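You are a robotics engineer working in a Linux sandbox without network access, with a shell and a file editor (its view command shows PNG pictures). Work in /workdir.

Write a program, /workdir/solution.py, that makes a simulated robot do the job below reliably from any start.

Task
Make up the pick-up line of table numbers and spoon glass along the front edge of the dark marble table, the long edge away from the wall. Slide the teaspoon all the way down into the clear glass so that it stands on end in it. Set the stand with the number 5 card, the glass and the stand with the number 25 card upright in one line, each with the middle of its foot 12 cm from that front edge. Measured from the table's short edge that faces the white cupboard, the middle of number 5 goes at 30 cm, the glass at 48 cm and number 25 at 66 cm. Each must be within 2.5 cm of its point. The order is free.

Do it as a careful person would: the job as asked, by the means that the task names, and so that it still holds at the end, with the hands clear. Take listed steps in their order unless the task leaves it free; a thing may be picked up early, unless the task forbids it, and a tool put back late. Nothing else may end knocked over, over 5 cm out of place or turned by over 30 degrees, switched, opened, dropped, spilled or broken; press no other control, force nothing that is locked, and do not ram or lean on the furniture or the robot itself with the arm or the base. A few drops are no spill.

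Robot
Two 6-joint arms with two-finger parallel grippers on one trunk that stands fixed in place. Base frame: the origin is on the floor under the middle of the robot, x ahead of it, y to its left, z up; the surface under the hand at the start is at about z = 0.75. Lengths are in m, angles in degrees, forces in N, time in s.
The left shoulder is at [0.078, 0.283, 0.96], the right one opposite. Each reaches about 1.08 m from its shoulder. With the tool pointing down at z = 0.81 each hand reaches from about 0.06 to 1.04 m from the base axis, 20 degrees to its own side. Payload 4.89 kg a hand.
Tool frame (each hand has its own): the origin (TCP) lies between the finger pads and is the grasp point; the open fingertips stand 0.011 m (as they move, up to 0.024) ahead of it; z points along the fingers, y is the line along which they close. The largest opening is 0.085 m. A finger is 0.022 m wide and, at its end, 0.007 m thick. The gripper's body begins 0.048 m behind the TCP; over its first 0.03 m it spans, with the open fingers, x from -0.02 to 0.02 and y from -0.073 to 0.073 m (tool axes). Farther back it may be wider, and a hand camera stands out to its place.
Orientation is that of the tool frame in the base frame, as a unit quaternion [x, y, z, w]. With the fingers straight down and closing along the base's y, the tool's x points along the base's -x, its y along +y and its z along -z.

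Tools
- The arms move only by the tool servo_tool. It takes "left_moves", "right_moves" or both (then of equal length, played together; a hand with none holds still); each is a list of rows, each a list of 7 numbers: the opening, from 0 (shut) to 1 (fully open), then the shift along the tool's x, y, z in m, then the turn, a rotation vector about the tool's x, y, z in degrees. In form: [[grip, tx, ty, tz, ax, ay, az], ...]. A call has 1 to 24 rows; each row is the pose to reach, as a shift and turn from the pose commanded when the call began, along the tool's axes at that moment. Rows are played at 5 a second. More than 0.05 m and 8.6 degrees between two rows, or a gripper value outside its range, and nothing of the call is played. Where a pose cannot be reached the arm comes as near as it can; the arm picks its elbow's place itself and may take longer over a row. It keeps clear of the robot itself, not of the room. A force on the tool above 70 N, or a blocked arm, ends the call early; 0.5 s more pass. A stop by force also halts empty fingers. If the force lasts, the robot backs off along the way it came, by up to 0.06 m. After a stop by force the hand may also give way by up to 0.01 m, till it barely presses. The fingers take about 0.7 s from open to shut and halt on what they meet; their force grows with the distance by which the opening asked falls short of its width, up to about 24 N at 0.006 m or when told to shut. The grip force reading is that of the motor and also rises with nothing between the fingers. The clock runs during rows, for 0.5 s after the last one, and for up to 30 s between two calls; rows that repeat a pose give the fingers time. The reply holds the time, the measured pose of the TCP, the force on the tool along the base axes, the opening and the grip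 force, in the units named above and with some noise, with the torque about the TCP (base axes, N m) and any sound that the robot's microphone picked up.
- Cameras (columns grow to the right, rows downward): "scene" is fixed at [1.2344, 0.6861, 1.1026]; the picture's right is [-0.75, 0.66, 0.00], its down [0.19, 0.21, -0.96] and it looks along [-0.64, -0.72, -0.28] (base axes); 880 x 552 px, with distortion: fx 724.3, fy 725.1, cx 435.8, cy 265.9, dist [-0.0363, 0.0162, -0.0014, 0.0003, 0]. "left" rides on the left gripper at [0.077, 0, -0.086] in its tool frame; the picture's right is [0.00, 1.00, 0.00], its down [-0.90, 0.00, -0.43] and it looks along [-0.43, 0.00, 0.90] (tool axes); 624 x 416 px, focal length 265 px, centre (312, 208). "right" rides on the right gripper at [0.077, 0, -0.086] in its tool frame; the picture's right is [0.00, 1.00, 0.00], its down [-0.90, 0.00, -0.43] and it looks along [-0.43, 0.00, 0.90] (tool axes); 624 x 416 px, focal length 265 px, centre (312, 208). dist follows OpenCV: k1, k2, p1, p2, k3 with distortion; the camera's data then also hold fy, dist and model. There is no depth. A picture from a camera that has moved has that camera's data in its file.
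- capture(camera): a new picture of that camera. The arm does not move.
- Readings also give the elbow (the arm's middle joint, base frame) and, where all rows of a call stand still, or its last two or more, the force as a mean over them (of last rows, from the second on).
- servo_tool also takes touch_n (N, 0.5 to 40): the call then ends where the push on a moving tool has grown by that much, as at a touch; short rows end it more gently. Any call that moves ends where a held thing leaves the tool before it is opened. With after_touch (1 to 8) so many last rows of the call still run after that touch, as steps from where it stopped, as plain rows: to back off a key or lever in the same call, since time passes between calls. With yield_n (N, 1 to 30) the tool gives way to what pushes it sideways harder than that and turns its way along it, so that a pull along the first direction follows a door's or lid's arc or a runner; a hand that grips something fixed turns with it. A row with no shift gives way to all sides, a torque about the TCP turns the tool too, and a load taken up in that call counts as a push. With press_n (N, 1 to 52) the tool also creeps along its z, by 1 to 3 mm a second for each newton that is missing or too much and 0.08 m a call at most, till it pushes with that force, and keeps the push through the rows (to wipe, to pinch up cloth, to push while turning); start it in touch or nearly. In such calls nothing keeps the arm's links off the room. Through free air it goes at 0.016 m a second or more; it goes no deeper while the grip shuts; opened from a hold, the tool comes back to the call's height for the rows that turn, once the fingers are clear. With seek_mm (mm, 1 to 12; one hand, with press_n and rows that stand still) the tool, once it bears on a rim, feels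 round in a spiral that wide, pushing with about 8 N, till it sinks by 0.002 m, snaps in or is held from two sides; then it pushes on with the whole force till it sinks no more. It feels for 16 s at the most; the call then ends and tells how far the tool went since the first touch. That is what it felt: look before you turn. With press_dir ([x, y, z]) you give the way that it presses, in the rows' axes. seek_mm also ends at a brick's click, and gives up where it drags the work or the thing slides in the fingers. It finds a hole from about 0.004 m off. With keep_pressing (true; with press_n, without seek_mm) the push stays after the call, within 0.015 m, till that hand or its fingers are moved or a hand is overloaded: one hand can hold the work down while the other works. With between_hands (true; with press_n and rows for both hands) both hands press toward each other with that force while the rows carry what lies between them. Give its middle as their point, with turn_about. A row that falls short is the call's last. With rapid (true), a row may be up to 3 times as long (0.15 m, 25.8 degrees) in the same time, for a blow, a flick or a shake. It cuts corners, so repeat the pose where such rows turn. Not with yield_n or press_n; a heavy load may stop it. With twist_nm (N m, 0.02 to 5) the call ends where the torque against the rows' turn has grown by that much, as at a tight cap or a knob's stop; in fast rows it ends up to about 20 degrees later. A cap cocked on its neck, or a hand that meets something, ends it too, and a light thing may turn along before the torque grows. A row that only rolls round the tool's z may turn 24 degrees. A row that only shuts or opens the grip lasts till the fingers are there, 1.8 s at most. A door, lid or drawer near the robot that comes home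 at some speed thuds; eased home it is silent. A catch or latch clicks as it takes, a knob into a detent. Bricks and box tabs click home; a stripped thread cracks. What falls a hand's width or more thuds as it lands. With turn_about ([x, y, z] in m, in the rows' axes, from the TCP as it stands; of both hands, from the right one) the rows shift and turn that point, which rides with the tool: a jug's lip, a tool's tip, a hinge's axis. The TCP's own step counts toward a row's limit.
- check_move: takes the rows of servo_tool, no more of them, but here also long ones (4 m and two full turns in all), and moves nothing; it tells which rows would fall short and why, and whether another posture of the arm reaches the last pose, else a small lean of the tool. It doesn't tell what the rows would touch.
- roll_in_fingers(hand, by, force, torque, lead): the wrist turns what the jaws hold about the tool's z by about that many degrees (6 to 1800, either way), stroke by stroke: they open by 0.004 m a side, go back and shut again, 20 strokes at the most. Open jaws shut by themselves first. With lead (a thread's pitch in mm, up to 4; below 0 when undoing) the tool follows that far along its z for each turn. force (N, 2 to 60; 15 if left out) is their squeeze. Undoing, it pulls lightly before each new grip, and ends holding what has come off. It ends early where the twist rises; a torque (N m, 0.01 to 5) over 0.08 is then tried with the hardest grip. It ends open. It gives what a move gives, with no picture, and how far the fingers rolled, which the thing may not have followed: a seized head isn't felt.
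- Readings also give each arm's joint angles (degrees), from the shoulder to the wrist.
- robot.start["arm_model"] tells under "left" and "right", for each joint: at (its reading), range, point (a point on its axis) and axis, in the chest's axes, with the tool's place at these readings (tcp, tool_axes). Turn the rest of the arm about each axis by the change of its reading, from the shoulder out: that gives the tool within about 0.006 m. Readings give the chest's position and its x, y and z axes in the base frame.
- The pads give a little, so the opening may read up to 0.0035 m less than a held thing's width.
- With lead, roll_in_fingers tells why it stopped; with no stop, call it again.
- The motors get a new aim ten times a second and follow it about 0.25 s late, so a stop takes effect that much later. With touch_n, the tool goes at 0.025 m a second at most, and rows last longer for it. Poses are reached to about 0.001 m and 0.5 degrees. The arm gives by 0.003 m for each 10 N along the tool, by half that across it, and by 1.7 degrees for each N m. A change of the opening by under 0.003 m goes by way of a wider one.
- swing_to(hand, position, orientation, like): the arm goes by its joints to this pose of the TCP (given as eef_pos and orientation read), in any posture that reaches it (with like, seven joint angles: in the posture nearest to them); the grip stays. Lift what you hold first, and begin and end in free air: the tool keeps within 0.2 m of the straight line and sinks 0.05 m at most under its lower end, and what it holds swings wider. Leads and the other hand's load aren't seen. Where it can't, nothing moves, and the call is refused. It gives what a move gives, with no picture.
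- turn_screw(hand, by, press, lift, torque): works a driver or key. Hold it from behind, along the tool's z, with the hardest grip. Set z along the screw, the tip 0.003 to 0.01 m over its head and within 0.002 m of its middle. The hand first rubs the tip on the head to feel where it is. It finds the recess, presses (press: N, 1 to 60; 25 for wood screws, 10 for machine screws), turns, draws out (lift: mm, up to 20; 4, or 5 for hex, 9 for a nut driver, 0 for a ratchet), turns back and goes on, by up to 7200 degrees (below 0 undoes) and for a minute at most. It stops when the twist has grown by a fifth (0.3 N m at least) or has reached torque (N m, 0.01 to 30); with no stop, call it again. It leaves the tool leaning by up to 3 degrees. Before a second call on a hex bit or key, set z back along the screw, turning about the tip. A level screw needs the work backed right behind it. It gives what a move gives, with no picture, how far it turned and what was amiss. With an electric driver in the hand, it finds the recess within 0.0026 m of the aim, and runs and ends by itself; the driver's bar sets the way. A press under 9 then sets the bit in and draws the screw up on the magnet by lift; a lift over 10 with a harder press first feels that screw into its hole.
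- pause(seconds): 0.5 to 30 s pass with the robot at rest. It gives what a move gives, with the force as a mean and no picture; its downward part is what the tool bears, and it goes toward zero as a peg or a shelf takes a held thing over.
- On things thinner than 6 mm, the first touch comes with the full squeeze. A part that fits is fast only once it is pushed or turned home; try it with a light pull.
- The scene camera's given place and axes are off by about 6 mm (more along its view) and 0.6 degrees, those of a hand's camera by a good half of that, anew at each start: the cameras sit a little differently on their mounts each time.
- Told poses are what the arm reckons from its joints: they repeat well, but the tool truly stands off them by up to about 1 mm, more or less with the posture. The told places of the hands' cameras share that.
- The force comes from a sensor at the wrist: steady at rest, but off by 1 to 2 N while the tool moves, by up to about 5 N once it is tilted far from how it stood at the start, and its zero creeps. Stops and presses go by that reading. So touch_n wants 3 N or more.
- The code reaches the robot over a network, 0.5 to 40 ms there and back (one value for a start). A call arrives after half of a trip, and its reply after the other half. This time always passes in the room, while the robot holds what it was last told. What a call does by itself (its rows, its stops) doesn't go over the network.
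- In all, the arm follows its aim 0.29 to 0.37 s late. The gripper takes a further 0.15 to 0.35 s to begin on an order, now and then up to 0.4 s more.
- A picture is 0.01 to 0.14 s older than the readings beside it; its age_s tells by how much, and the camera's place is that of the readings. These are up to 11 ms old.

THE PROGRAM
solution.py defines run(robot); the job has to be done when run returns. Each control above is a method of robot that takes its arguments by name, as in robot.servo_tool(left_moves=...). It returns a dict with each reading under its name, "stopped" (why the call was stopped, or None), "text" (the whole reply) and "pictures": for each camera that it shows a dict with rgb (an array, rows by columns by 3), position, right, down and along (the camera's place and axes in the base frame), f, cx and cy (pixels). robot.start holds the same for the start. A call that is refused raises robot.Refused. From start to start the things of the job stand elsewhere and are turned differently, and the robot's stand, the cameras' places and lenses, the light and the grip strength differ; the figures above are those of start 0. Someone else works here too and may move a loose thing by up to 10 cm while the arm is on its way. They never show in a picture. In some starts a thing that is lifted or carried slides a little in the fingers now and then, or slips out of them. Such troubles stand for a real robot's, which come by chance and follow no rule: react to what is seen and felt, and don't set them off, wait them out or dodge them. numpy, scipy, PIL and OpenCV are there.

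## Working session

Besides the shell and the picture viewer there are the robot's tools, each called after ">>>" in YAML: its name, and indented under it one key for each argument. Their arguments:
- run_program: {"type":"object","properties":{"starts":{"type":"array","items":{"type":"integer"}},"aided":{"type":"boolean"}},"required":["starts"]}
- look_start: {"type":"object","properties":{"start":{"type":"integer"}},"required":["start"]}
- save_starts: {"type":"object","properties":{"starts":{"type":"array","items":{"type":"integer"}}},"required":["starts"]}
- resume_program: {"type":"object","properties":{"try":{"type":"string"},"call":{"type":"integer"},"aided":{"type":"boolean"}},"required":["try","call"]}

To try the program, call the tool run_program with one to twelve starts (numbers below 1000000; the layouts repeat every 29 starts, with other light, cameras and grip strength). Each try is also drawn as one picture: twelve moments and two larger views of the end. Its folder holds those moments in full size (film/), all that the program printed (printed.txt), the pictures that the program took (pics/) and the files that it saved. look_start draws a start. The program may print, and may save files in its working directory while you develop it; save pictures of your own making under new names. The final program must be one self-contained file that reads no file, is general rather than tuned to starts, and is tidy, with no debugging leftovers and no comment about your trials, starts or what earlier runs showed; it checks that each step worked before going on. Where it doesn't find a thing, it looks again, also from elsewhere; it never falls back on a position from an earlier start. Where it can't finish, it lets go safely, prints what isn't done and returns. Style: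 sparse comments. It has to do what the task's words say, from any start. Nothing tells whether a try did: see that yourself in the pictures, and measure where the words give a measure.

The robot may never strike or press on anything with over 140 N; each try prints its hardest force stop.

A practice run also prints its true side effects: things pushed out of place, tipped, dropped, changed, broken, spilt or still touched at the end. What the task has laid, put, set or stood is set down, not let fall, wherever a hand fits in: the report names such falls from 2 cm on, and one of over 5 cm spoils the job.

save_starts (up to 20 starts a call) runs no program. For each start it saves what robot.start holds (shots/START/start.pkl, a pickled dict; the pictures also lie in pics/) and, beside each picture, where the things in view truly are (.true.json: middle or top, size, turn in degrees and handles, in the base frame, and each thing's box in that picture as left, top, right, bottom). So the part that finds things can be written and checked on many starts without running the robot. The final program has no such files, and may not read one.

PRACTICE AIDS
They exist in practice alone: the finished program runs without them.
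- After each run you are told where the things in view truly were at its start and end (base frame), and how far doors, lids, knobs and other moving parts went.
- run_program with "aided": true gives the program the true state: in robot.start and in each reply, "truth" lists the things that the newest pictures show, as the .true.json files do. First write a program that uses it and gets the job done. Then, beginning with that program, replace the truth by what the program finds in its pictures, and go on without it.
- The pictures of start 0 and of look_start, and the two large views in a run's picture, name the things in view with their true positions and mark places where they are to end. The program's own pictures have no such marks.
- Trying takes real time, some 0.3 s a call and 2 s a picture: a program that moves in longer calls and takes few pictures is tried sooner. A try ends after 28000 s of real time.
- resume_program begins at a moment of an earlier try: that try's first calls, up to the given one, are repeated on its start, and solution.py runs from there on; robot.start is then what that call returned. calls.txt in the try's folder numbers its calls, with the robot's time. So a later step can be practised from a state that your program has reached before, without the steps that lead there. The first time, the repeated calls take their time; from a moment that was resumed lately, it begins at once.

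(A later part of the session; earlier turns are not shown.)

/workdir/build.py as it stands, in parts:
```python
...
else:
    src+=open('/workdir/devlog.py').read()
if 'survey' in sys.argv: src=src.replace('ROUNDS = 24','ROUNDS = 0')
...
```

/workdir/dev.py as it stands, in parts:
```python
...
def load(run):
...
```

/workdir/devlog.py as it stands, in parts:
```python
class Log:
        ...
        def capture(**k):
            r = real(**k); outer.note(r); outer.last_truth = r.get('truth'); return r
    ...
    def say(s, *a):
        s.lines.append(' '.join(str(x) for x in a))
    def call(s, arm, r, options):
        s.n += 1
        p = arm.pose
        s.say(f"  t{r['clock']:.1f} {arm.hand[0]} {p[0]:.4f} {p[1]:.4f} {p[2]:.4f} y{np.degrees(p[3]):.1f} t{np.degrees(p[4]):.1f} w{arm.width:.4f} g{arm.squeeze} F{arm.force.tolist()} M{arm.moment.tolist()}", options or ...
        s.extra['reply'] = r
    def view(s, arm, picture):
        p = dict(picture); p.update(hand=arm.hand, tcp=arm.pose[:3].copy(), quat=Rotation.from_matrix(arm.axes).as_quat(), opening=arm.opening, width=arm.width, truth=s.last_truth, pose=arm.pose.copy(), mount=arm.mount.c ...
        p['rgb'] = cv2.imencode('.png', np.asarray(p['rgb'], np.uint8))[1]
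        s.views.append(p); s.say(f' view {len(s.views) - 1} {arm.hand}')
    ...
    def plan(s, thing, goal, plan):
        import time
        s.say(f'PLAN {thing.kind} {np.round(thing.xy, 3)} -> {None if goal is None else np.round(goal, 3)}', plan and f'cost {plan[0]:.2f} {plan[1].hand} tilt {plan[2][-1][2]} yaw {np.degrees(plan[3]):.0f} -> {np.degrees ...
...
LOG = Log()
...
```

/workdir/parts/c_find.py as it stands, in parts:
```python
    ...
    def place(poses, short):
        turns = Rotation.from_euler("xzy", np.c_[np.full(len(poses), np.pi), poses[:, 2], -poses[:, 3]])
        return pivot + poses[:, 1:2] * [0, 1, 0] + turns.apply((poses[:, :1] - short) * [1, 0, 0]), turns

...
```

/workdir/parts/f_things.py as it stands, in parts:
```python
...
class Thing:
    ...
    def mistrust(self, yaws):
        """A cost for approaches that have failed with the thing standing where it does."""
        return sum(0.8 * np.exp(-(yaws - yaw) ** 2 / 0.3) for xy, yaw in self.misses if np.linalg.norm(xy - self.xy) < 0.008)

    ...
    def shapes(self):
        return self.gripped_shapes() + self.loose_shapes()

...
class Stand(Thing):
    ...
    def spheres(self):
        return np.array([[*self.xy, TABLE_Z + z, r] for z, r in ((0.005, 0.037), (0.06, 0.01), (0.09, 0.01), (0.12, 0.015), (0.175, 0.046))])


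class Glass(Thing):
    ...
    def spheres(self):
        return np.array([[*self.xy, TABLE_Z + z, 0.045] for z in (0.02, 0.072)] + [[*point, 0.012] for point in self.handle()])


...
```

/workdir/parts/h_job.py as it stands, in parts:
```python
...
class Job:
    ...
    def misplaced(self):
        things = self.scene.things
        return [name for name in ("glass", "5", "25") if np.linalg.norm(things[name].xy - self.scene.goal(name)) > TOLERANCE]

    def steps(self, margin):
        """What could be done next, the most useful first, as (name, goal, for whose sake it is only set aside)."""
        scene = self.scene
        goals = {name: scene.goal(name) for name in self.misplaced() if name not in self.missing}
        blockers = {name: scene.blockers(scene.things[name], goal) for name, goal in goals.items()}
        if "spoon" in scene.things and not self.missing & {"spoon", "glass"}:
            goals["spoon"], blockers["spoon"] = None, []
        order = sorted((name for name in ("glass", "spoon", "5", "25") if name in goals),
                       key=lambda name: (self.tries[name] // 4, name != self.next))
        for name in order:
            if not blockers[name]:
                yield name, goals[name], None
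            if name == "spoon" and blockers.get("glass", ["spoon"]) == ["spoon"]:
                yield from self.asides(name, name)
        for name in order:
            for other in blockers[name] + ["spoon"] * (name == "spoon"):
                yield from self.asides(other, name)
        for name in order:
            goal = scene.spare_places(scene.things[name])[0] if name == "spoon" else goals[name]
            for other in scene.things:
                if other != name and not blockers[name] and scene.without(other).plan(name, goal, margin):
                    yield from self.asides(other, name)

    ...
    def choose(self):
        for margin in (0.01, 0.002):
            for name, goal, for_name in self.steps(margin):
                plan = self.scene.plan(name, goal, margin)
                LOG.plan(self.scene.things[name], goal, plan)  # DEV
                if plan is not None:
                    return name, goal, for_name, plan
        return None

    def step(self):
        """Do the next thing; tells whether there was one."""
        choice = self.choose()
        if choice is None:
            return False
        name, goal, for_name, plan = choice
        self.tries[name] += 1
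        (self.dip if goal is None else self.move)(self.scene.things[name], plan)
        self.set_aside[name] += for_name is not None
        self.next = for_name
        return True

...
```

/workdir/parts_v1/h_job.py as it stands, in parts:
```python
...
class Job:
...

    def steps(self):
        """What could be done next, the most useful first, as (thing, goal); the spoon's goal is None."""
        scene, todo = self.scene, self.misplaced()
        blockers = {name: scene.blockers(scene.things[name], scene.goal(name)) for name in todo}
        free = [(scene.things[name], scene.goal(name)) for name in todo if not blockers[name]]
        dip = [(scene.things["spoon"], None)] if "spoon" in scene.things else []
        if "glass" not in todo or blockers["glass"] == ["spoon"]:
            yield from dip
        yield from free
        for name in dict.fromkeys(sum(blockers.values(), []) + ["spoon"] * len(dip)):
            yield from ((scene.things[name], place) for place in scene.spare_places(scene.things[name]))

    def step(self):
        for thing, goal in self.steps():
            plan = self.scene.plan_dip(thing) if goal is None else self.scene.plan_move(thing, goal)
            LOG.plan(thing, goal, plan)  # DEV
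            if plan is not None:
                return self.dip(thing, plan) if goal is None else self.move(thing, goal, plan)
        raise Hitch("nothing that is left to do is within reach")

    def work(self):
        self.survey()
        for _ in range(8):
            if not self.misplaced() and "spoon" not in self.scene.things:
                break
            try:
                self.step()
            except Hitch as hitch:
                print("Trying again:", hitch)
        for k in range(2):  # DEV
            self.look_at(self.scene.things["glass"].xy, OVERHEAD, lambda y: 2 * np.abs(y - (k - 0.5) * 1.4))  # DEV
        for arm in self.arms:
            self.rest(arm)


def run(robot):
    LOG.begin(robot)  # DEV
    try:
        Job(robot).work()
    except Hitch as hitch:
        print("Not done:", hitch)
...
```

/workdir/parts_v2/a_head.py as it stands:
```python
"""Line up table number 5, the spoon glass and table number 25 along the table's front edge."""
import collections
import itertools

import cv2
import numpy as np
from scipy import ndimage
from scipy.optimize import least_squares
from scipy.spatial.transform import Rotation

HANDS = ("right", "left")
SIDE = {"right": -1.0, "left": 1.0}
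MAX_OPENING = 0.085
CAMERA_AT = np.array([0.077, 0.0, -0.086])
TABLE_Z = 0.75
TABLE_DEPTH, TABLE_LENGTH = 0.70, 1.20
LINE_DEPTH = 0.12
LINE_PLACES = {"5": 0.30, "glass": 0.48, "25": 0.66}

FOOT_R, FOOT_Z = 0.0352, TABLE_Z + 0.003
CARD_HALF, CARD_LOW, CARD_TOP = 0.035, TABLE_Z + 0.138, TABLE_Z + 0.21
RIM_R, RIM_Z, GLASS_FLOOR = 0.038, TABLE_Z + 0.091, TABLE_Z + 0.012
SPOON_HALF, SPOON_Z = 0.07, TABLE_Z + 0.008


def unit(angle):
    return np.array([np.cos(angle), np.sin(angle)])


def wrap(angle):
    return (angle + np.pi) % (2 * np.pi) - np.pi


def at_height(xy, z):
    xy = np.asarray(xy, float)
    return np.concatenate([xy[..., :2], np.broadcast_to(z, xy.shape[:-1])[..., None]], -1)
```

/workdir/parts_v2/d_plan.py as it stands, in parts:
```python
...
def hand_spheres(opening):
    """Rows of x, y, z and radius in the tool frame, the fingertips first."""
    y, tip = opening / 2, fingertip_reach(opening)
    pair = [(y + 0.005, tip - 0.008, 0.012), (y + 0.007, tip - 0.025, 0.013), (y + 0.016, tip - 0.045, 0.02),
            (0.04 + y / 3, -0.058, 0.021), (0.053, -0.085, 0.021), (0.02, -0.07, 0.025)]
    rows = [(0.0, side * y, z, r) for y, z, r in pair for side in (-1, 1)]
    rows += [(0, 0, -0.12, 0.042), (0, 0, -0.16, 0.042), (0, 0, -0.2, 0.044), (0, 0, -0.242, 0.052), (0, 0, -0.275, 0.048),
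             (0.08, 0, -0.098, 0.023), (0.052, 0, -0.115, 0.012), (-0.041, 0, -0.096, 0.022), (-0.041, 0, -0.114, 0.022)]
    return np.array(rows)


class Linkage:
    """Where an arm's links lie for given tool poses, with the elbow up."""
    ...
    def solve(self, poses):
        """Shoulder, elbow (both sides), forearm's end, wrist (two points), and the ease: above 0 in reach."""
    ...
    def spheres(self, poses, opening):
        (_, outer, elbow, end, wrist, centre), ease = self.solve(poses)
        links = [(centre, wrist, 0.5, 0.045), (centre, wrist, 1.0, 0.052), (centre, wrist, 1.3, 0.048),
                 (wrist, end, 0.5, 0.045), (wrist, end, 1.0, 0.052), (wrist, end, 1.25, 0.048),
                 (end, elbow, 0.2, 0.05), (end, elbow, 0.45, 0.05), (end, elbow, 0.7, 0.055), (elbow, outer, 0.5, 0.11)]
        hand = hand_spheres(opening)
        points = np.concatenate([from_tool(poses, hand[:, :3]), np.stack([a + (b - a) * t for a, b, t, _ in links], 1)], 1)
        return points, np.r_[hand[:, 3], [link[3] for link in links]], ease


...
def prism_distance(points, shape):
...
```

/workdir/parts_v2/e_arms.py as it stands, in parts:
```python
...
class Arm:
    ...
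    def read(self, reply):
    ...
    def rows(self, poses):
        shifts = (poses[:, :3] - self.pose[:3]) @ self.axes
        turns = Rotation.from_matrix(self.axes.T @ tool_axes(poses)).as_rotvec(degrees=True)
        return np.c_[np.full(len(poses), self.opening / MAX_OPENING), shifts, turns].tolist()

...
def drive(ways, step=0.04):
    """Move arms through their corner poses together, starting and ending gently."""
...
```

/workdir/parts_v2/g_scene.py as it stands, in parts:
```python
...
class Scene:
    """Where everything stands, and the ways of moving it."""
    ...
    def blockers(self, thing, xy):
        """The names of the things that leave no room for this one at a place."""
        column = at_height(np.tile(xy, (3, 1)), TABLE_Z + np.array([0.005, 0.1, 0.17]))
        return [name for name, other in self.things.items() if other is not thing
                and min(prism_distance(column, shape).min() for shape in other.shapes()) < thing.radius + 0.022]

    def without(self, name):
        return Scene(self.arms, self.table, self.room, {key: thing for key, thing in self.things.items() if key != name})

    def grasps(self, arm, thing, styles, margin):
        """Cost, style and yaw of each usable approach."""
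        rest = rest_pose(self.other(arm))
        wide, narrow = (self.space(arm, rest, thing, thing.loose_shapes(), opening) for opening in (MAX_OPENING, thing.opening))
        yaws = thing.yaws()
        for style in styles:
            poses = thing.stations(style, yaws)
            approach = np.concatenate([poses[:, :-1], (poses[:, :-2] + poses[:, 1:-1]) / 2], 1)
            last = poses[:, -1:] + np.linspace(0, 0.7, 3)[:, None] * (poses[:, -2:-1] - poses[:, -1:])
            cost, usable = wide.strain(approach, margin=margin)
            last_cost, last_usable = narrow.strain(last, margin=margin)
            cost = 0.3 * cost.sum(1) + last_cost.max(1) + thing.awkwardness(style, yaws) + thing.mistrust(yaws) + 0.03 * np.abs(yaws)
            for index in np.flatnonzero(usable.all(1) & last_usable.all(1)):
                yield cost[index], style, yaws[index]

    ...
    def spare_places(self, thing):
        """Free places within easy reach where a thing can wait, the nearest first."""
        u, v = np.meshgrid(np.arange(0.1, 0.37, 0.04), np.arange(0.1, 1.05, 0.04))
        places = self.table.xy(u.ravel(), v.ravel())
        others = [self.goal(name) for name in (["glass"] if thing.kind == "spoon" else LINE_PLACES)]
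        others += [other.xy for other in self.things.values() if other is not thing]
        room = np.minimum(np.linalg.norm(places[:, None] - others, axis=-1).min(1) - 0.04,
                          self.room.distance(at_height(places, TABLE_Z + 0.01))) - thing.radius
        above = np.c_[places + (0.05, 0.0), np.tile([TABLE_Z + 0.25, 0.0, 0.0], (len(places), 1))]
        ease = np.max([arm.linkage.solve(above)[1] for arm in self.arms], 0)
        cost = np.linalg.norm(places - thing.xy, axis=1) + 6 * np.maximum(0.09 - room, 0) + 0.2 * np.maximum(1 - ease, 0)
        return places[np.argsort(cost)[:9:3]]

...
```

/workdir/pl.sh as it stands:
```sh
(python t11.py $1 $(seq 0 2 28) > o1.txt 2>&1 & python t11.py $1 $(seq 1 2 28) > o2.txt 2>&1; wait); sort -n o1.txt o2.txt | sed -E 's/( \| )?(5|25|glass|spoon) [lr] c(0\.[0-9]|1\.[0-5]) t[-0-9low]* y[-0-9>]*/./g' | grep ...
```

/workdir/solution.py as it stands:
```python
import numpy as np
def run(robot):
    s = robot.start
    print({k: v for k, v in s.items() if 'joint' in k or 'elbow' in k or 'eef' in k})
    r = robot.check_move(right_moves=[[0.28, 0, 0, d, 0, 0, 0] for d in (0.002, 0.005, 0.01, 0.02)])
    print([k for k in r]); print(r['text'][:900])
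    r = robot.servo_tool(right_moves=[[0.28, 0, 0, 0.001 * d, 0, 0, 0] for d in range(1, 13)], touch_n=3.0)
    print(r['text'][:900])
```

>>> resume_program:
  try: "019_start48"
  call: 88

```text
start 48: the program ran to its end; ended at 175 s after 2 calls; force stops 0; side effects: number is still touched; picture: runs/020_start48/film.png
truly, at the start (base frame, m): teaspoon middle [0.669, 0.216, 0.757], turned -27.0 degrees; glass top [0.676, 0.025, 0.762], turned 173.0 degrees; tumbler middle [0.676, 0.025, 0.796], turned 173.0 degrees; dark marble table top [0.901, 0.074, 0.75], turned -90.0 degrees; table number middle [0.717, 0.374, 0.855], turned 81.0 degrees; table number middle [0.617, -0.3, 0.855], turned -96.0 degrees; standing paper napkin middle [0.949, -0.14, 0.84], its own corners [[0.948, -0.108, 0.79], [0.953, -0.172, 0.79], [0.955, -0.182, 0.888], [0.942, -0.099, 0.888]], 8% lying open
truly, at the end (base frame, m): teaspoon middle [0.669, 0.216, 0.757], turned -27.0 degrees; glass top [0.671, -0.05, 0.762], turned 174.0 degrees; tumbler middle [0.671, -0.05, 0.796], turned 174.0 degrees; dark marble table top [0.901, 0.074, 0.75], turned -90.0 degrees; table number middle [0.671, 0.133, 0.855], turned 71.0 degrees; table number middle [0.672, -0.228, 0.855], turned -95.0 degrees
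{'left_eef_pos': [0.4815, 0.5397, 1.1326], 'left_joint angles': [-33.5, -10.1, 0.0, 100.7, 90.7, 90.3, -33.8], 'left_elbow': [0.002, 0.3731, 1.3779], 'right_eef_pos': [0.6424, 0.231, 0.7803], 'right_joint angles': [40.4, 65.1, 0.0, 42.7, 109.4, 93.7, -112.5], 'right_elbow': [0.3489, -0.165, 1.1389], "right joints allow a turn about the tool's z of": [280.0, -60.0]}
['stopped', 'text', 'every row is in reach', 'pictures']
every row is in reach
clock: 175.1
left_eef_pos: [0.4807, 0.5397, 1.1332]
left_orientation: [0.003, 1.0, 0.002, 0.0]
left_ft_force: [0.7, 0.2, 0.0]
left_moment: [0.0, 0.11, -0.02]
left_opening: 0.0848
left_grasp_force: 0.1
left_joint angles: [-33.5, -10.1, 0.0, 100.7, 90.7, 90.3, -33.8]
left_elbow: [0.001, 0.3729, 1.3782]
right_eef_pos: [0.6451, 0.2332, 0.7797]
right_orientation: [0.971, -0.235, 0.039, 0.002]
right_ft_force: [0.4, -0.3, 0.7]
right_moment: [0.06, 0.07, 0.01]
right_opening: 0.0244
right_grasp_force: 0.0
right_joint angles: [40.4, 65.4, 0.0, 42.5, 110.3, 93.7, -112.6]
right_elbow: [0.35, -0.1641, 1.1372]
right joints allow a turn about the tool's z of: [280.0, -60.0]
the right forearm leant on something, up to 42 N
chest position: [-0.0009, -0.0002, 0.96]
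chest axes: [[1.0, 0.0, 0.0011], [0.0, 1.0, 0.0002], [-0.0011, -0.0002, 1.0]]
hardest press of base, trunk or arm so far: 40 N
```

```bash
cd /workdir && ls runs/020_start48/film | tail -4; cat > t34.py <<'EOF'
from dev import *
np.set_printoptions(precision=3)
d=pickle.load(open('runs/019_start48/data.pkl','rb'))
L=Linkage(d['start'],'right'); pose=np.array([[0.6451,0.2332,0.7797,np.radians(153),np.radians(-4)]])
pts,ease=L.solve(pose); print([p[0] for p in pts],ease, L.upper,L.fore,L.offset,L.wrist,L.tool)
P,R,_=L.spheres(pose,0.024); st=Stand((0.671,0.133),np.radians(71+90))
for turn in (71,161):
    st.turn=np.radians(turn); D=np.min([prism_distance(P[0],s) for s in st.shapes()],0)-R; print(turn,np.round(D[-10:],3))
print(P[0][-10:],R[-10:])
print(d['extra']['things'])
EOF
python t34.py; grep -E "cardturn|TRUTH table" runs/019_start48/log.txt | head
```

```text
08_118s.png
09_146s.png
10_163s.png
11_175s.png
[array([-0.027, -0.318,  0.96 ]), array([ 0.269, -0.067,  1.134]), array([ 0.355, -0.169,  1.134]), array([0.641, 0.074, 1.019]), array([0.554, 0.176, 1.019]), array([0.63 , 0.241, 1.021])] [1.158] 0.425008488948058 0.39201358282543985 0.13396462000000003 0.09999633547628474 0.2420901093998788
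71 [0.07  0.084 0.102 0.043 0.014 0.029 0.082 0.177 0.268 0.334]
161 [0.052 0.053 0.072 0.028 0.034 0.052 0.102 0.194 0.284 0.341]
[[ 0.592  0.208  1.02 ]
 [ 0.554  0.176  1.019]
 [ 0.531  0.157  1.018]
 [ 0.597  0.125  1.019]
 [ 0.641  0.074  1.019]
 [ 0.662  0.049  1.019]
 [ 0.584  0.026  1.042]
 [ 0.512 -0.035  1.07 ]
 [ 0.441 -0.096  1.099]
 [ 0.312 -0.118  1.134]] [0.045 0.052 0.048 0.045 0.052 0.048 0.05  0.05  0.055 0.11 ]
{'glass': ('glass', array([0.676, 0.026]), np.float64(0.0)), 'spoon': ('spoon', array([0.67 , 0.217]), np.float64(5.816852994181004)), '5': ('stand', array([ 0.618, -0.299]), np.float64(1.4660765716752369)), '25': ('stand', array([0.718, 0.374]), np.float64(1.3962634015954636))}
 cardturn s0.55 new 80 old 82 true 81.0
TRUTH table number [0.717, 0.374, 0.855] -> [0.671, 0.133, 0.855] yaw 71.0 tilt 0 tcp-dist 0.22 w0.085
 cardturn s0.53 new 70 old 70 true 71.0
TRUTH table number [0.617, -0.3, 0.855] -> [0.672, -0.228, 0.855] yaw -95.0 tilt 0 tcp-dist 0.22 w0.085
 cardturn s0.53 new 82 old 84 true 85.0
 cardturn s0.47 new 86 old 82 true 85.0
 cardturn s0.58 new 72 old 70 true 71.0
TRUTH table number [0.671, 0.133, 0.855] -> [0.673, 0.136, 0.855] yaw 71.0 tilt 0 tcp-dist 0.25 w0.085
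 cardturn s0.47 new 84 old 86 true 85.0
 cardturn s0.57 new 72 old 72 true 71.0
```

View /workdir/runs/020_start48/film.png

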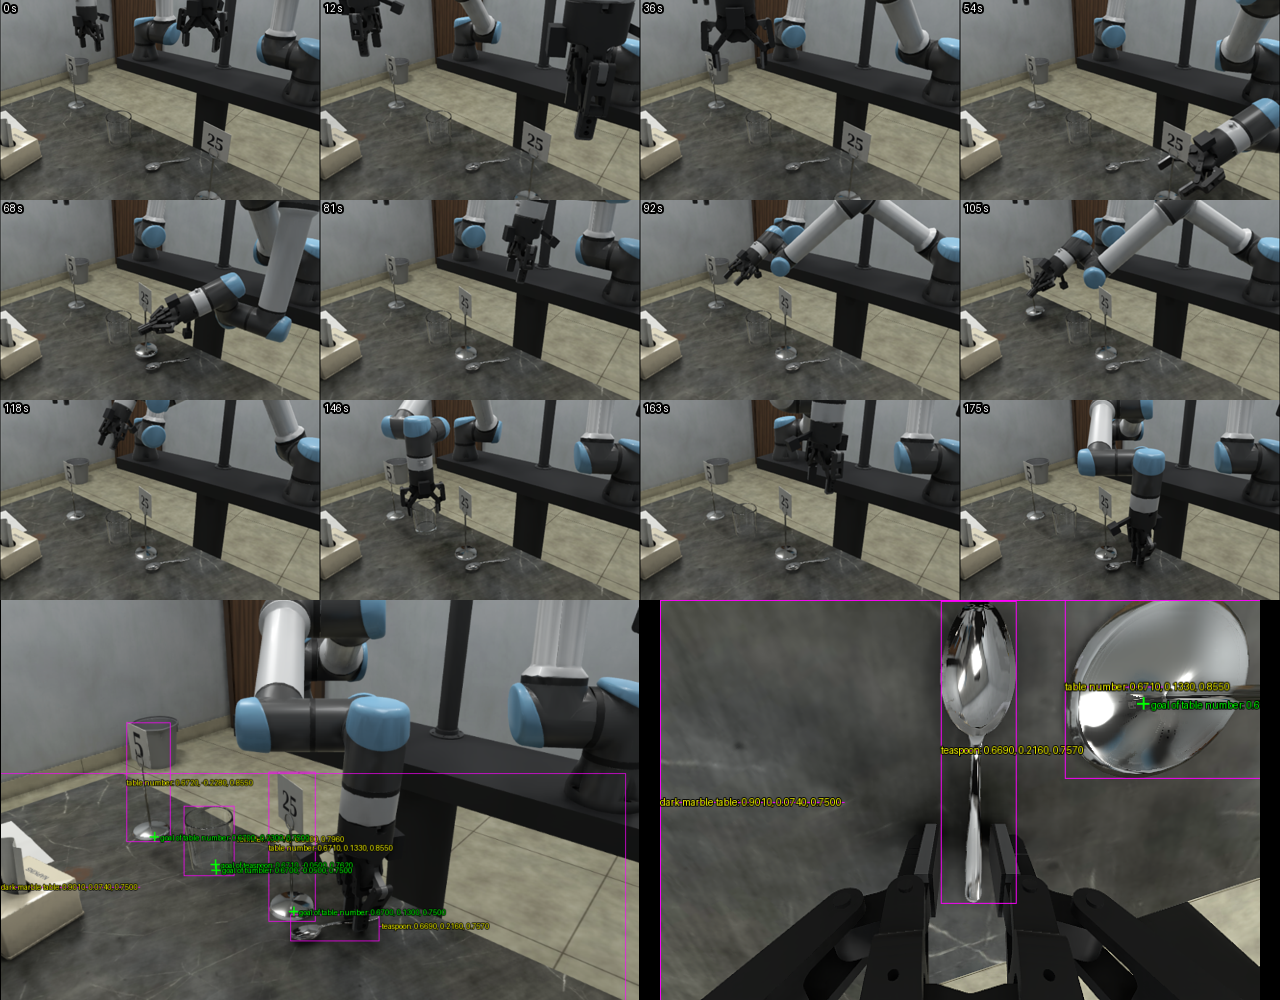

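```bash
cd /workdir && python - <<'EOF'
import pickle
d=pickle.load(open('runs/019_start48/data.pkl','rb'))
st={k:d['start'][k] for k in ('arm_model','chest position')}
import numpy as np, json
src=''.join(open(f'parts/{f}.py').read() for f in ('a_head','b_view','d_plan','e_arms','f_things'))
src=''.join(l for l in src.splitlines(True) if not l.rstrip().endswith('# DEV'))
src+='\nSTART='+json.dumps(st,default=lambda o:np.asarray(o).tolist())+'''
def run(robot):
    np.set_printoptions(precision=3, suppress=True)
    robot.start.update(START)
    arm = Arm(robot, "right"); arm.opening = 0.024
    drive({arm: arm.pose + 0.3 * UP})
    drive({arm: np.r_[0.75, 0.1, 1.08, np.radians([40, 30])]})
    card, turn = np.array([0.671, 0.133]), 71.0
    # link index, ahead, across offsets of the card's middle from that link point
    for name, idx, a, c in [("end", 3, 0.0, 0.0), ("end", 3, -0.10, 0.0), ("end", 3, 0.0, 0.065), ("wrist", 4, 0.0, 0.0), ("end", 3, 0.0, -0.05), ("wrist", 4, 0.0, 0.04), ("end", 3, 0.05, 0.02)]:
        pose = np.r_[0.8, 0.2, 1.0, np.radians([40, 30])]
        for _ in range(8):
            pts = [p[0] for p in arm.linkage.solve(pose[None])[0]]
            across = (pts[4] - pts[3])[:2] / arm.linkage.offset; ahead = np.array([across[1], -across[0]])
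            pose[3] = np.arctan2(ahead[1], ahead[0])
            pose[:2] += card - (pts[idx][:2] + a * ahead + c * across); pose[2] += 1.045 - pts[3][2]
        drive({arm: np.array([np.r_[arm.pose[:2], 1.0, arm.pose[3:]], np.r_[pose[:2], 1.0, pose[3:]], pose])})
        for k in range(26):
            pose[2] -= 0.003
            r = robot.servo_tool(right_moves=arm.rows(pose[None])); arm.read(r)
            if "leant" in r["text"] or r["stopped"] or arm.pose[2] - pose[2] > 0.003: break
        pts = [p[0] for p in arm.linkage.solve(arm.pose[None])[0]]
        edge = at_height(card + np.linspace(-.035, .035, 3)[:, None] * unit(np.radians(turn)), 0.96) - pts[idx]
        st = Stand(card, np.radians(turn)); P, R, _ = arm.linkage.spheres(arm.pose[None], 0.024)
        D = np.min([prism_distance(P[0], s) for s in st.shapes()], 0) - R
        print(name, a, c, "k", k, "edge", np.c_[edge[:, :2] @ ahead, edge[:, :2] @ across][::2].round(3).tolist(), "dz", round(edge[0, 2], 4), "pitch", round(np.degrees(np.arcsin((pts[3][2] - pts[2][2]) / 0.392))), "model", round(D.min(), 4), D.argmin() - len(D), [l for l in r["text"].splitlines() if "leant" in l])
        drive({arm: np.r_[arm.pose[:2], 1.0, arm.pose[3:]]})
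        t = [t for t in robot.capture(camera="scene")["truth"] if t["name"] == "table number" and t["centre"][1] > 0]
        if t:
            card, turn = np.array(t[0]["centre"][:2]), t[0]["yaw"]; print("   stand", t[0]["centre"], turn, t[0].get("tilt"), t[0].get("size"))
'''
open('solution.py','w').write(src)
EOF
```

```text
(no output)
```

>>> resume_program:
  try: "019_start48"
  call: 88
  aided: true

```text
start 48: the program crashed; ended at 172 s after 0 calls; force stops 0; side effects: none; picture: runs/021_start48/film.png
truly, at the start (base frame, m): teaspoon middle [0.669, 0.216, 0.757], turned -27.0 degrees; glass top [0.676, 0.025, 0.762], turned 173.0 degrees; tumbler middle [0.676, 0.025, 0.796], turned 173.0 degrees; dark marble table top [0.901, 0.074, 0.75], turned -90.0 degrees; table number middle [0.717, 0.374, 0.855], turned 81.0 degrees; table number middle [0.617, -0.3, 0.855], turned -96.0 degrees; standing paper napkin middle [0.949, -0.14, 0.84], its own corners [[0.948, -0.108, 0.79], [0.953, -0.172, 0.79], [0.955, -0.182, 0.888], [0.942, -0.099, 0.888]], 8% lying open
truly, at the end (base frame, m): teaspoon middle [0.669, 0.216, 0.757], turned -27.0 degrees; glass top [0.671, -0.05, 0.762], turned 174.0 degrees; tumbler middle [0.671, -0.05, 0.796], turned 174.0 degrees; dark marble table top [0.901, 0.074, 0.75], turned -90.0 degrees; table number middle [0.671, 0.133, 0.855], turned 71.0 degrees; table number middle [0.672, -0.228, 0.855], turned -95.0 degrees
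e 88, in _run_code
          ~~~~~~~~~~~~~~^^^^^^^^^^^^^^^
  File "<frozen runpy>", line 294, in run_path
  File "<frozen runpy>", line 98, in _run_module_code
  File "<frozen runpy>", line 88, in _run_code
  File "solution.py", line 725, in <module>
    START={"arm_model": {"left": {"at": [9.63, 0.9, 0.0, 100.37, 101.19, 90.01, 9.59], "range": [[-170.0, 170.0], [-95.0, 112.0], [0.0, 0.0], [2.0, 164.0], [-66.0, 273.0], [-170.0, 170.0], [-175.0, 175.0]], "point": [[0.06, 0.42, 0.0], [0.0369, 0.2839, 0.0], [0.0369, 0.2839, 0.0], [0.0654, 0.412, 0.4249], [0.4444, 0.3477, 0.3483], [0.4232, 0.2224, 0.3483], [0.5216, 0.2058, 0.2482]], "axis": [[0.0, 0.0, -1.0], [0.1673, 0.9859, 0.0], [0.0, 0.0, 0.0], [0.1673, 0.9859, 0.0], [-0.1673, -0.9859, 0.0], [0.9859, -0.1673, -0.0014], [0.0013, -0.0005, 1.0]], "slides": [false, false, false, false, false, false, false], "tcp": [0.5214, 0.2058, 0.1062], "tool_axes": [[-1.0, 0.0007, 0.0013], [0.0007, 1.0, 0.0005], [-0.0013, 0.0005, -1.0]]}, "right": {"at": [2.39, 3.94, 0.0, 109.23, 113.22, 89.97, 2.41], "range": [[-170.0, 170.0], [-95.0, 112.0], [0.0, 0.0], [2.0, 164.0], [-66.0, 273.0], [-170.0, 170.0], [-175.0, 175.0]], "point": [[0.06, -0.42, 0.0], [0.0542, -0.2821, 0.0], [0.0542, -0.2821, 0.0], [0.0889, -0.4118, 0.424], [0.449, -0.3968, 0.2698], [0.4437, -0.2699, 0.2698], [0.5437, -0.2656, 0.1698]], "axis": [[0.0, 0.0, 1.0], [-0.0417, 0.9991, 0.0], [0.0, 0.0, 0.0], [-0.0417, 0.9991, 0.0], [0.0417, -0.9991, 0.0], [-0.9991, -0.0417, -0.0009], [0.0009, 0.0006, -1.0]], "slides": [false, false, false, false, false, false, false], "tcp": [0.5438, -0.2656, 0.0278], "tool_axes": [[-1.0, 0.0003, -0.0009], [0.0003, 1.0, 0.0006], [0.0009, 0.0006, -1.0]]}}, "chest position": [-0.0001, 0.0001, 0.9599]}
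                                                                                                                                                                                                                                                                                                                                                                                                                                                                                                                                                                                     ^^^^^
NameError: name 'false' is not defined. Did you mean: 'False'?
```

```bash
cd /workdir && sed -i '/^START=/s/false/False/g' solution.py && python -c "compile(open('solution.py').read(),'s','exec')"
```

```text
(no output)
```

>>> resume_program:
  try: "019_start48"
  call: 88
  aided: true

```text
start 48: the program crashed; ended at 174 s after 1 calls; force stops 0; side effects: none; picture: runs/022_start48/film.png
truly, at the start (base frame, m): teaspoon middle [0.669, 0.216, 0.757], turned -27.0 degrees; glass top [0.676, 0.025, 0.762], turned 173.0 degrees; tumbler middle [0.676, 0.025, 0.796], turned 173.0 degrees; dark marble table top [0.901, 0.074, 0.75], turned -90.0 degrees; table number middle [0.717, 0.374, 0.855], turned 81.0 degrees; table number middle [0.617, -0.3, 0.855], turned -96.0 degrees; standing paper napkin middle [0.949, -0.14, 0.84], its own corners [[0.948, -0.108, 0.79], [0.953, -0.172, 0.79], [0.955, -0.182, 0.888], [0.942, -0.099, 0.888]], 8% lying open
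truly, at the end (base frame, m): teaspoon middle [0.669, 0.216, 0.757], turned -27.0 degrees; glass top [0.671, -0.05, 0.762], turned 174.0 degrees; tumbler middle [0.671, -0.05, 0.796], turned 174.0 degrees; dark marble table top [0.901, 0.074, 0.75], turned -90.0 degrees; table number middle [0.671, 0.133, 0.855], turned 71.0 degrees; table number middle [0.672, -0.228, 0.855], turned -95.0 degrees
Traceback (most recent call last):
  File "solution.py", line 730, in run
    drive({arm: arm.pose + 0.3 * UP})
    ~~~~~^^^^^^^^^^^^^^^^^^^^^^^^^^^^
  File "solution.py", line 588, in drive
    raise Hitch("the arm fell short of its aim")
<run_path>.Hitch: the arm fell short of its aim
```

```bash
cd /workdir && sed -i 's/drive({arm: arm.pose + 0.3 \* UP})/drive({arm: arm.pose + 0.22 * UP})/; s/np.r_\[0.75, 0.1, 1.08, np.radians/np.r_[0.72, 0.15, 1.02, np.radians/' solution.py
```

```text
(no output)
```

>>> resume_program:
  try: "019_start48"
  call: 88
  aided: true

```text
start 48: the program crashed; ended at 181 s after 3 calls; force stops 0; side effects: none; picture: runs/023_start48/film.png
truly, at the start (base frame, m): teaspoon middle [0.669, 0.216, 0.757], turned -27.0 degrees; glass top [0.676, 0.025, 0.762], turned 173.0 degrees; tumbler middle [0.676, 0.025, 0.796], turned 173.0 degrees; dark marble table top [0.901, 0.074, 0.75], turned -90.0 degrees; table number middle [0.717, 0.374, 0.855], turned 81.0 degrees; table number middle [0.617, -0.3, 0.855], turned -96.0 degrees; standing paper napkin middle [0.949, -0.14, 0.84], its own corners [[0.948, -0.108, 0.79], [0.953, -0.172, 0.79], [0.955, -0.182, 0.888], [0.942, -0.099, 0.888]], 8% lying open
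truly, at the end (base frame, m): teaspoon middle [0.669, 0.216, 0.757], turned -27.0 degrees; glass top [0.671, -0.05, 0.762], turned 174.0 degrees; tumbler middle [0.671, -0.05, 0.796], turned 174.0 degrees; dark marble table top [0.901, 0.074, 0.75], turned -90.0 degrees; table number middle [0.671, 0.133, 0.855], turned 71.0 degrees; table number middle [0.672, -0.228, 0.855], turned -95.0 degrees; napkin box middle [1.086, 0.407, 0.78], turned -95.0 degrees
Traceback (most recent call last):
  File "solution.py", line 741, in run
    drive({arm: np.array([np.r_[arm.pose[:2], 1.0, arm.pose[3:]], np.r_[pose[:2], 1.0, pose[3:]], pose])})
    ~~~~~^^^^^^^^^^^^^^^^^^^^^^^^^^^^^^^^^^^^^^^^^^^^^^^^^^^^^^^^^^^^^^^^^^^^^^^^^^^^^^^^^^^^^^^^^^^^^^^^^
  File "solution.py", line 588, in drive
    raise Hitch("the arm fell short of its aim")
<run_path>.Hitch: the arm fell short of its aim
```

```bash
cd /workdir && sed -i 's/card, turn = np.array(\[0.671, 0.133\]), 71.0/card, turn = np.array([0.672, -0.228]), 85.0/; s/np.r_\[0.8, 0.2, 1.0, np.radians(\[40, 30\])\]/np.r_[0.8, 0.0, 1.0, np.radians([20, 48])]/; s/t\["centre"\]\[1\] > 0/t["centre"][1] < 0/; s/np.r_\[0.72, 0.15, 1.02, np.radians(\[40, 30\])\]/np.r_[0.72, 0.1, 1.04, np.radians([30, 40])]/; s/arm.pose\[:2\], 1.0, arm/arm.pose[:2], 1.02, arm/g; s/pose\[:2\], 1.0, pose/pose[:2], 1.02, pose/' solution.py && tail -22 solution.py | cut -c1-160
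```

```text
    # link index, ahead, across offsets of the card's middle from that link point
    for name, idx, a, c in [("end", 3, 0.0, 0.0), ("end", 3, -0.10, 0.0), ("end", 3, 0.0, 0.065), ("wrist", 4, 0.0, 0.0), ("end", 3, 0.0, -0.05), ("wrist", 4, 0
        pose = np.r_[0.8, 0.0, 1.0, np.radians([20, 48])]
        for _ in range(8):
            pts = [p[0] for p in arm.linkage.solve(pose[None])[0]]
            across = (pts[4] - pts[3])[:2] / arm.linkage.offset; ahead = np.array([across[1], -across[0]])
            pose[3] = np.arctan2(ahead[1], ahead[0])
            pose[:2] += card - (pts[idx][:2] + a * ahead + c * across); pose[2] += 1.045 - pts[3][2]
        drive({arm: np.array([np.r_[arm.pose[:2], 1.02, arm.pose[3:]], np.r_[pose[:2], 1.02, pose[3:]], pose])})
        for k in range(26):
            pose[2] -= 0.003
            r = robot.servo_tool(right_moves=arm.rows(pose[None])); arm.read(r)
            if "leant" in r["text"] or r["stopped"] or arm.pose[2] - pose[2] > 0.003: break
        pts = [p[0] for p in arm.linkage.solve(arm.pose[None])[0]]
        edge = at_height(card + np.linspace(-.035, .035, 3)[:, None] * unit(np.radians(turn)), 0.96) - pts[idx]
        st = Stand(card, np.radians(turn)); P, R, _ = arm.linkage.spheres(arm.pose[None], 0.024)
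        D = np.min([prism_distance(P[0], s) for s in st.shapes()], 0) - R
        print(name, a, c, "k", k, "edge", np.c_[edge[:, :2] @ ahead, edge[:, :2] @ across][::2].round(3).tolist(), "dz", round(edge[0, 2], 4), "pitch", round(np
        drive({arm: np.r_[arm.pose[:2], 1.02, arm.pose[3:]]})
        t = [t for t in robot.capture(camera="scene")["truth"] if t["name"] == "table number" and t["centre"][1] < 0]
        if t:
            card, turn = np.array(t[0]["centre"][:2]), t[0]["yaw"]; print("   stand", t[0]["centre"], turn, t[0].get("tilt"), t[0].get("size"))
```

>>> resume_program:
  try: "019_start48"
  call: 88
  aided: true

```text
start 48: the program ran to its end; ended at 286 s after 104 calls; force stops 0; side effects: none; picture: runs/024_start48/film.png
truly, at the start (base frame, m): teaspoon middle [0.669, 0.216, 0.757], turned -27.0 degrees; glass top [0.676, 0.025, 0.762], turned 173.0 degrees; tumbler middle [0.676, 0.025, 0.796], turned 173.0 degrees; dark marble table top [0.901, 0.074, 0.75], turned -90.0 degrees; table number middle [0.717, 0.374, 0.855], turned 81.0 degrees; table number middle [0.617, -0.3, 0.855], turned -96.0 degrees; standing paper napkin middle [0.949, -0.14, 0.84], its own corners [[0.948, -0.108, 0.79], [0.953, -0.172, 0.79], [0.955, -0.182, 0.888], [0.942, -0.099, 0.888]], 8% lying open
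truly, at the end (base frame, m): teaspoon middle [0.669, 0.216, 0.757], turned -27.0 degrees; glass top [0.671, -0.05, 0.762], turned 174.0 degrees; tumbler middle [0.671, -0.05, 0.796], turned 174.0 degrees; dark marble table top [0.901, 0.074, 0.75], turned -90.0 degrees; table number middle [0.671, 0.133, 0.855], turned 71.0 degrees; table number middle [0.672, -0.228, 0.855], turned -95.0 degrees; standing paper napkin middle [0.949, -0.14, 0.84], its own corners [[0.948, -0.108, 0.79], [0.953, -0.172, 0.79], [0.955, -0.182, 0.888], [0.942, -0.099, 0.888]], 8% lying open; full napkin box middle [0.95, -0.14, 0.785], turned -82.0 degrees; boxed napkin stack middle [0.95, -0.14, 0.772]; full napkin box base middle [0.95, -0.14, 0.757], turned -82.0 degrees; salt shaker middle [1.17, -0.1, 0.794], turned -90.0 degrees; open paper napkin middle [0.94, -0.38, 0.751], its own corners [[0.843, -0.268, 0.75], [0.828, -0.477, 0.75], [1.037, -0.492, 0.75], [1.052, -0.283, 0.75]], 100% lying open; pepper shaker middle [1.18, -0.17, 0.794], turned -90.0 degrees
end 0.0 0.0 k 6 edge [[-0.014, -0.032], [0.013, 0.033]] dz -0.0652 pitch -34 model 0.0132 -6 ['the right forearm leant on something, up to 9 N']
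   stand [0.672, -0.228, 0.855] -95.0 0 [0.071, 0.071, 0.21]
end -0.1 0.0 k 25 edge [[-0.087, 0.033], [-0.114, -0.031]] dz -0.0083 pitch -25 model -0.0011 -4 []
   stand [0.672, -0.228, 0.855] -95.0 0 [0.071, 0.071, 0.21]
end 0.0 0.065 k 8 edge [[0.01, 0.097], [-0.01, 0.03]] dz -0.058 pitch -35 model 0.0096 -8 ['the right forearm leant on something, up to 5 N']
   stand [0.672, -0.228, 0.855] -95.0 0 [0.071, 0.071, 0.21]
wrist 0.0 0.0 k 9 edge [[0.007, 0.033], [-0.006, -0.036]] dz -0.0561 pitch -36 model -0.0097 -8 ['the right forearm leant on something, up to 11 N']
   stand [0.672, -0.228, 0.855] -95.0 0 [0.071, 0.071, 0.21]
end 0.0 -0.05 k 8 edge [[0.016, -0.019], [-0.015, -0.081]] dz -0.0588 pitch -35 model 0.0111 -6 ['the right forearm leant on something, up to 13 N']
   stand [0.672, -0.228, 0.855] -95.0 0 [0.071, 0.071, 0.21]
wrist 0.0 0.04 k 8 edge [[0.004, 0.074], [-0.004, 0.004]] dz -0.0586 pitch -37 model -0.0089 -8 ['the right forearm leant on something, up to 8 N']
   stand [0.672, -0.228, 0.855] -95.0 0 [0.071, 0.071, 0.21]
end 0.05 0.02 k 10 edge [[0.061, 0.053], [0.037, -0.013]] dz -0.0552 pitch -40 model 0.0144 -6 ['the right forearm leant on something, up to 12 N']
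   stand [0.672, -0.228, 0.855] -95.0 0 [0.071, 0.071, 0.21]
```

```bash
cd /workdir && python - <<'EOF'
p='parts/d_plan.py'; s=open(p).read()
old=s[s.index("        links = [(centre, wrist, 0.5"):s.index("        hand = hand_spheres(opening)")]
new='''        links = [(centre, wrist, 0.5, 0.056), (centre, wrist, 1.0, 0.06), (centre, wrist, 1.3, 0.048),
                 (wrist, end, 0.33, 0.061), (wrist, end, 0.67, 0.061), (wrist, end, 1.0, 0.069), (wrist, end, 1.25, 0.056),
                 (end, elbow, 0.15, 0.055), (end, elbow, 0.3, 0.055), (end, elbow, 0.5, 0.055), (end, elbow, 0.7, 0.06),
                 (elbow, outer, 0.5, 0.11)]
'''
s=s.replace(old,new).replace("(0, 0, -0.2, 0.044), (0, 0, -0.242, 0.052), (0, 0, -0.275, 0.048)","(0, 0, -0.2, 0.048), (0, 0, -0.242, 0.058), (0, 0, -0.275, 0.052)")
open(p,'w').write(s)
p='parts/f_things.py'; s=open(p).read()
s=s.replace("sum(0.8 * np.exp(-(yaws - yaw)","sum(np.exp(-(yaws - yaw)"); open(p,'w').write(s)
p='parts/h_job.py'; s=open(p).read()
s=s.replace('''if name == "spoon" and blockers.get("glass", ["spoon"]) == ["spoon"]:''','''if name == "spoon" and (self.next == name or blockers.get("glass", [name]) == [name]):''')
s=s.replace("for margin in (0.01, 0.002):","for margin, limit in ((0.01, 4.0), (0.002, 4.0), (0.002, np.inf)):").replace('''                if plan is not None:
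                    return name, goal''','''                if plan is not None and plan[0] < limit:
                    return name, goal''')
open(p,'w').write(s)
p='devlog.py'; s=open(p).read()
s=s.replace("        s.extra['reply'] = r\n","        s.extra['reply'] = r\n        for l in r['text'].splitlines():\n            if 'leant' in l: s.say('LEANT', l); print('LEANT', r['clock'], l)\n")
open(p,'w').write(s)
EOF
python build.py; time bash pl.sh 0
```

```text
1689 lines
0 True spoon l c2.5 t-12 y53>-20 [e1.5 c49/10 R0.7 e2.7 c38 z0.98]...
3 True . | spoon l c2.1 t-12low y143>20 [e0.7 c74/36 R0.9 e1.0 c38 z0.98]..
5 True . | spoon PARK l c1.3 t12 y18>10...
15 True .. [e0.2 c38/31 R0.8 e0.4 c38 z0.98]..
20 True . | spoon l c1.7 t-4 y26>10 [e0.8 c14/11 R0.7 e1.0 c17 z0.98]..
22 True . | spoon PARK r c3.2 t12 y110>30 [e1.8 c14/23 R0.6 e1.6 c31 z0.81]...
24 True . | spoon PARK l c1.7 t12low y-90>-10 [e0.4 c58/36 R0.5 e0.5 c56 z0.81]...
25 True ... | glass r c3.4 t0 y-120>-120 [e1.0 c13/7 R0.8 e1.1 c9 z0.86]
26 True . | spoon r c2.5 t-12low y175>140 [e0.0 c93/36 R0.6 e0.2 c38 z0.98]..
real	0m22.760s
user	0m39.370s
sys	0m3.184s
```

```bash
cd /workdir && grep -E "^(0|20|25) " o1.txt o2.txt | cut -c8-260; grep -ho "t65" o1.txt o2.txt | wc -l; for s in 1 2 3; do echo seed $s; bash pl.sh $s | sed -E 's/ \[e[^]]*\]//g' | grep -E "False|c[3-9]\.|PARK.*PARK" | cut -c1-260; done
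```

```text
0 True spoon l c2.5 t-12 y53>-20 [e1.5 c49/10 R0.7 e2.7 c38 z0.98] | glass l c0.9 t24 y-20>50 | 5 r c0.2 t55 y90>90 | 25 l c0.2 t55 y-60>-60
20 True glass l c0.6 t24 y0>0 | spoon l c1.7 t-4 y26>10 [e0.8 c14/11 R0.7 e1.0 c17 z0.98] | 5 r c0.1 t55 y90>90 | 25 l c0.4 t55 y-60>-60
25 True spoon l c1.2 t-4 y-75>-70 | 5 l c0.2 t55 y-110>-110 | 25 l c0.6 t55 y-70>-110 | glass r c3.4 t0 y-120>-120 [e1.0 c13/7 R0.8 e1.1 c9 z0.86]
2
seed 1
15 True . | spoon PARK l c3.6 t20 y-74>-150...
seed 2
15 False ... | glass PARK r c0.5 t0 y0>0. | glass PARK r c0.5 t0 y0>0. | glass PARK r c0.5 t0 y0>0. | 5 PARK r c0.2 t55 y0>0. | 5 PARK r c0.2 t55 y0>0
22 False ... | 5 PARK r c0.2 t55 y50>50. | 5 PARK r c0.2 t55 y50>50. | 5 PARK r c0.2 t55 y50>50. | STUCK {'glass': ([0.12, 0.48], 0), 'spoon': ([0.28, 0.4], 266), '5': ([0.12, 0.3], 154), '25': ([0.12, 0.66], 56)}
23 True . | spoon PARK l c1.4 t20 y25>10 | spoon PARK r c0.6 t12 y10>10 | spoon PARK r c0.6 t12 y10>10.. | spoon l c1.7 t-4 y10>10
24 True . | spoon PARK l c3.0 t20low y-82>0...
seed 3
```

```bash
cd /workdir && python - <<'EOF'
p='parts/g_scene.py'; s=open(p).read()
old=s[s.index("    def without(self, name):"):s.index("    def grasps(self")]
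new='''    def supposing(self, name, xy):
        """The scene as it would be with a thing at another place."""
        moved = copy.copy(self.things[name])
        moved.xy = xy
        return Scene(self.arms, self.table, self.room, {**self.things, name: moved})

'''
s=s.replace(old,new).replace("return places[np.argsort(cost)[:9:3]]","return places[np.argsort(cost)[[0, 3, 6, 20, 45]]]")
open(p,'w').write(s)
p='parts/a_head.py'; s=open(p).read(); open(p,'w').write(s.replace("import collections\n","import collections\nimport copy\n"))
p='parts/h_job.py'; s=open(p).read()
old=s[s.index("    def steps(self, margin):"):s.index("    def step(self):")]
new='''    def steps(self):
        """What could be done next, the most useful first, as (name, goal, for whose sake it is only set aside)."""
        scene = self.scene
        goals = {name: scene.goal(name) for name in self.misplaced() if name not in self.missing}
        blockers = {name: scene.blockers(scene.things[name], goal) for name, goal in goals.items()}
        if "spoon" in scene.things and not self.missing & {"spoon", "glass"}:
            goals["spoon"], blockers["spoon"] = None, []
        order = sorted((name for name in ("glass", "spoon", "5", "25") if name in goals),
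                       key=lambda name: (self.tries[name] // 4, name != self.next))
        for name in order:
            if not blockers[name]:
                yield name, goals[name], None
            if name == "spoon" and (self.next == name or blockers.get("glass", [name]) == [name]):
                yield from self.asides(name, name)
        for name in order:
            for other in blockers[name] + ["spoon"] * (name == "spoon"):
                yield from self.asides(other, name)

    def clearing_steps(self, margin):
        """Ways of setting a thing aside after which another can be got at."""
        scene = self.scene
        for name, goal, _ in self.steps():
            for other in scene.things:
                if other != name:
                    yield from (step for step in self.asides(other, name) if scene.supposing(*step[:2]).plan(name, goal, margin))

    def asides(self, name, for_name):
        if name in self.missing or self.set_aside[name] >= 3:
            return []
        return [(name, place, for_name) for place in self.scene.spare_places(self.scene.things[name])]

    def choose(self):
        for steps, margin, limit in ((self.steps(), 0.01, 4.0), (self.steps(), 0.002, 4.0), (self.steps(), 0.002, np.inf),
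                                     (self.clearing_steps(0.002), 0.002, np.inf)):
            for name, goal, for_name in steps:
                plan = self.scene.plan(name, goal, margin)
                LOG.plan(self.scene.things[name], goal, plan)  # DEV
                if plan is not None and plan[0] < limit:
                    return name, goal, for_name, plan
        return None

'''
s=s.replace(old,new); open(p,'w').write(s)
EOF
python build.py; for s in 0 2; do echo seed $s; bash pl.sh $s | sed -E 's/ \[e[^]]*\]//g' | grep -E "False|c[3-9]\.|PARK.*PARK|[0-9]s|rror" | cut -c1-300; done
```

```text
1697 lines
seed 0
22 True . | spoon PARK r c3.2 t12 y110>30...
25 True ... | glass r c3.4 t0 y-120>-120
seed 2
15 True ... | spoon PARK l c4.5 t30 y-74>-140.
22 True ... | spoon PARK l c6.2 t12 y-44>-120.
23 True . | spoon PARK l c1.4 t20 y25>10 | spoon PARK r c0.6 t12 y10>10 | spoon PARK r c0.6 t12 y10>10.. | spoon l c1.7 t-4 y10>10
24 True . | spoon PARK l c3.0 t20low y-82>0...
```

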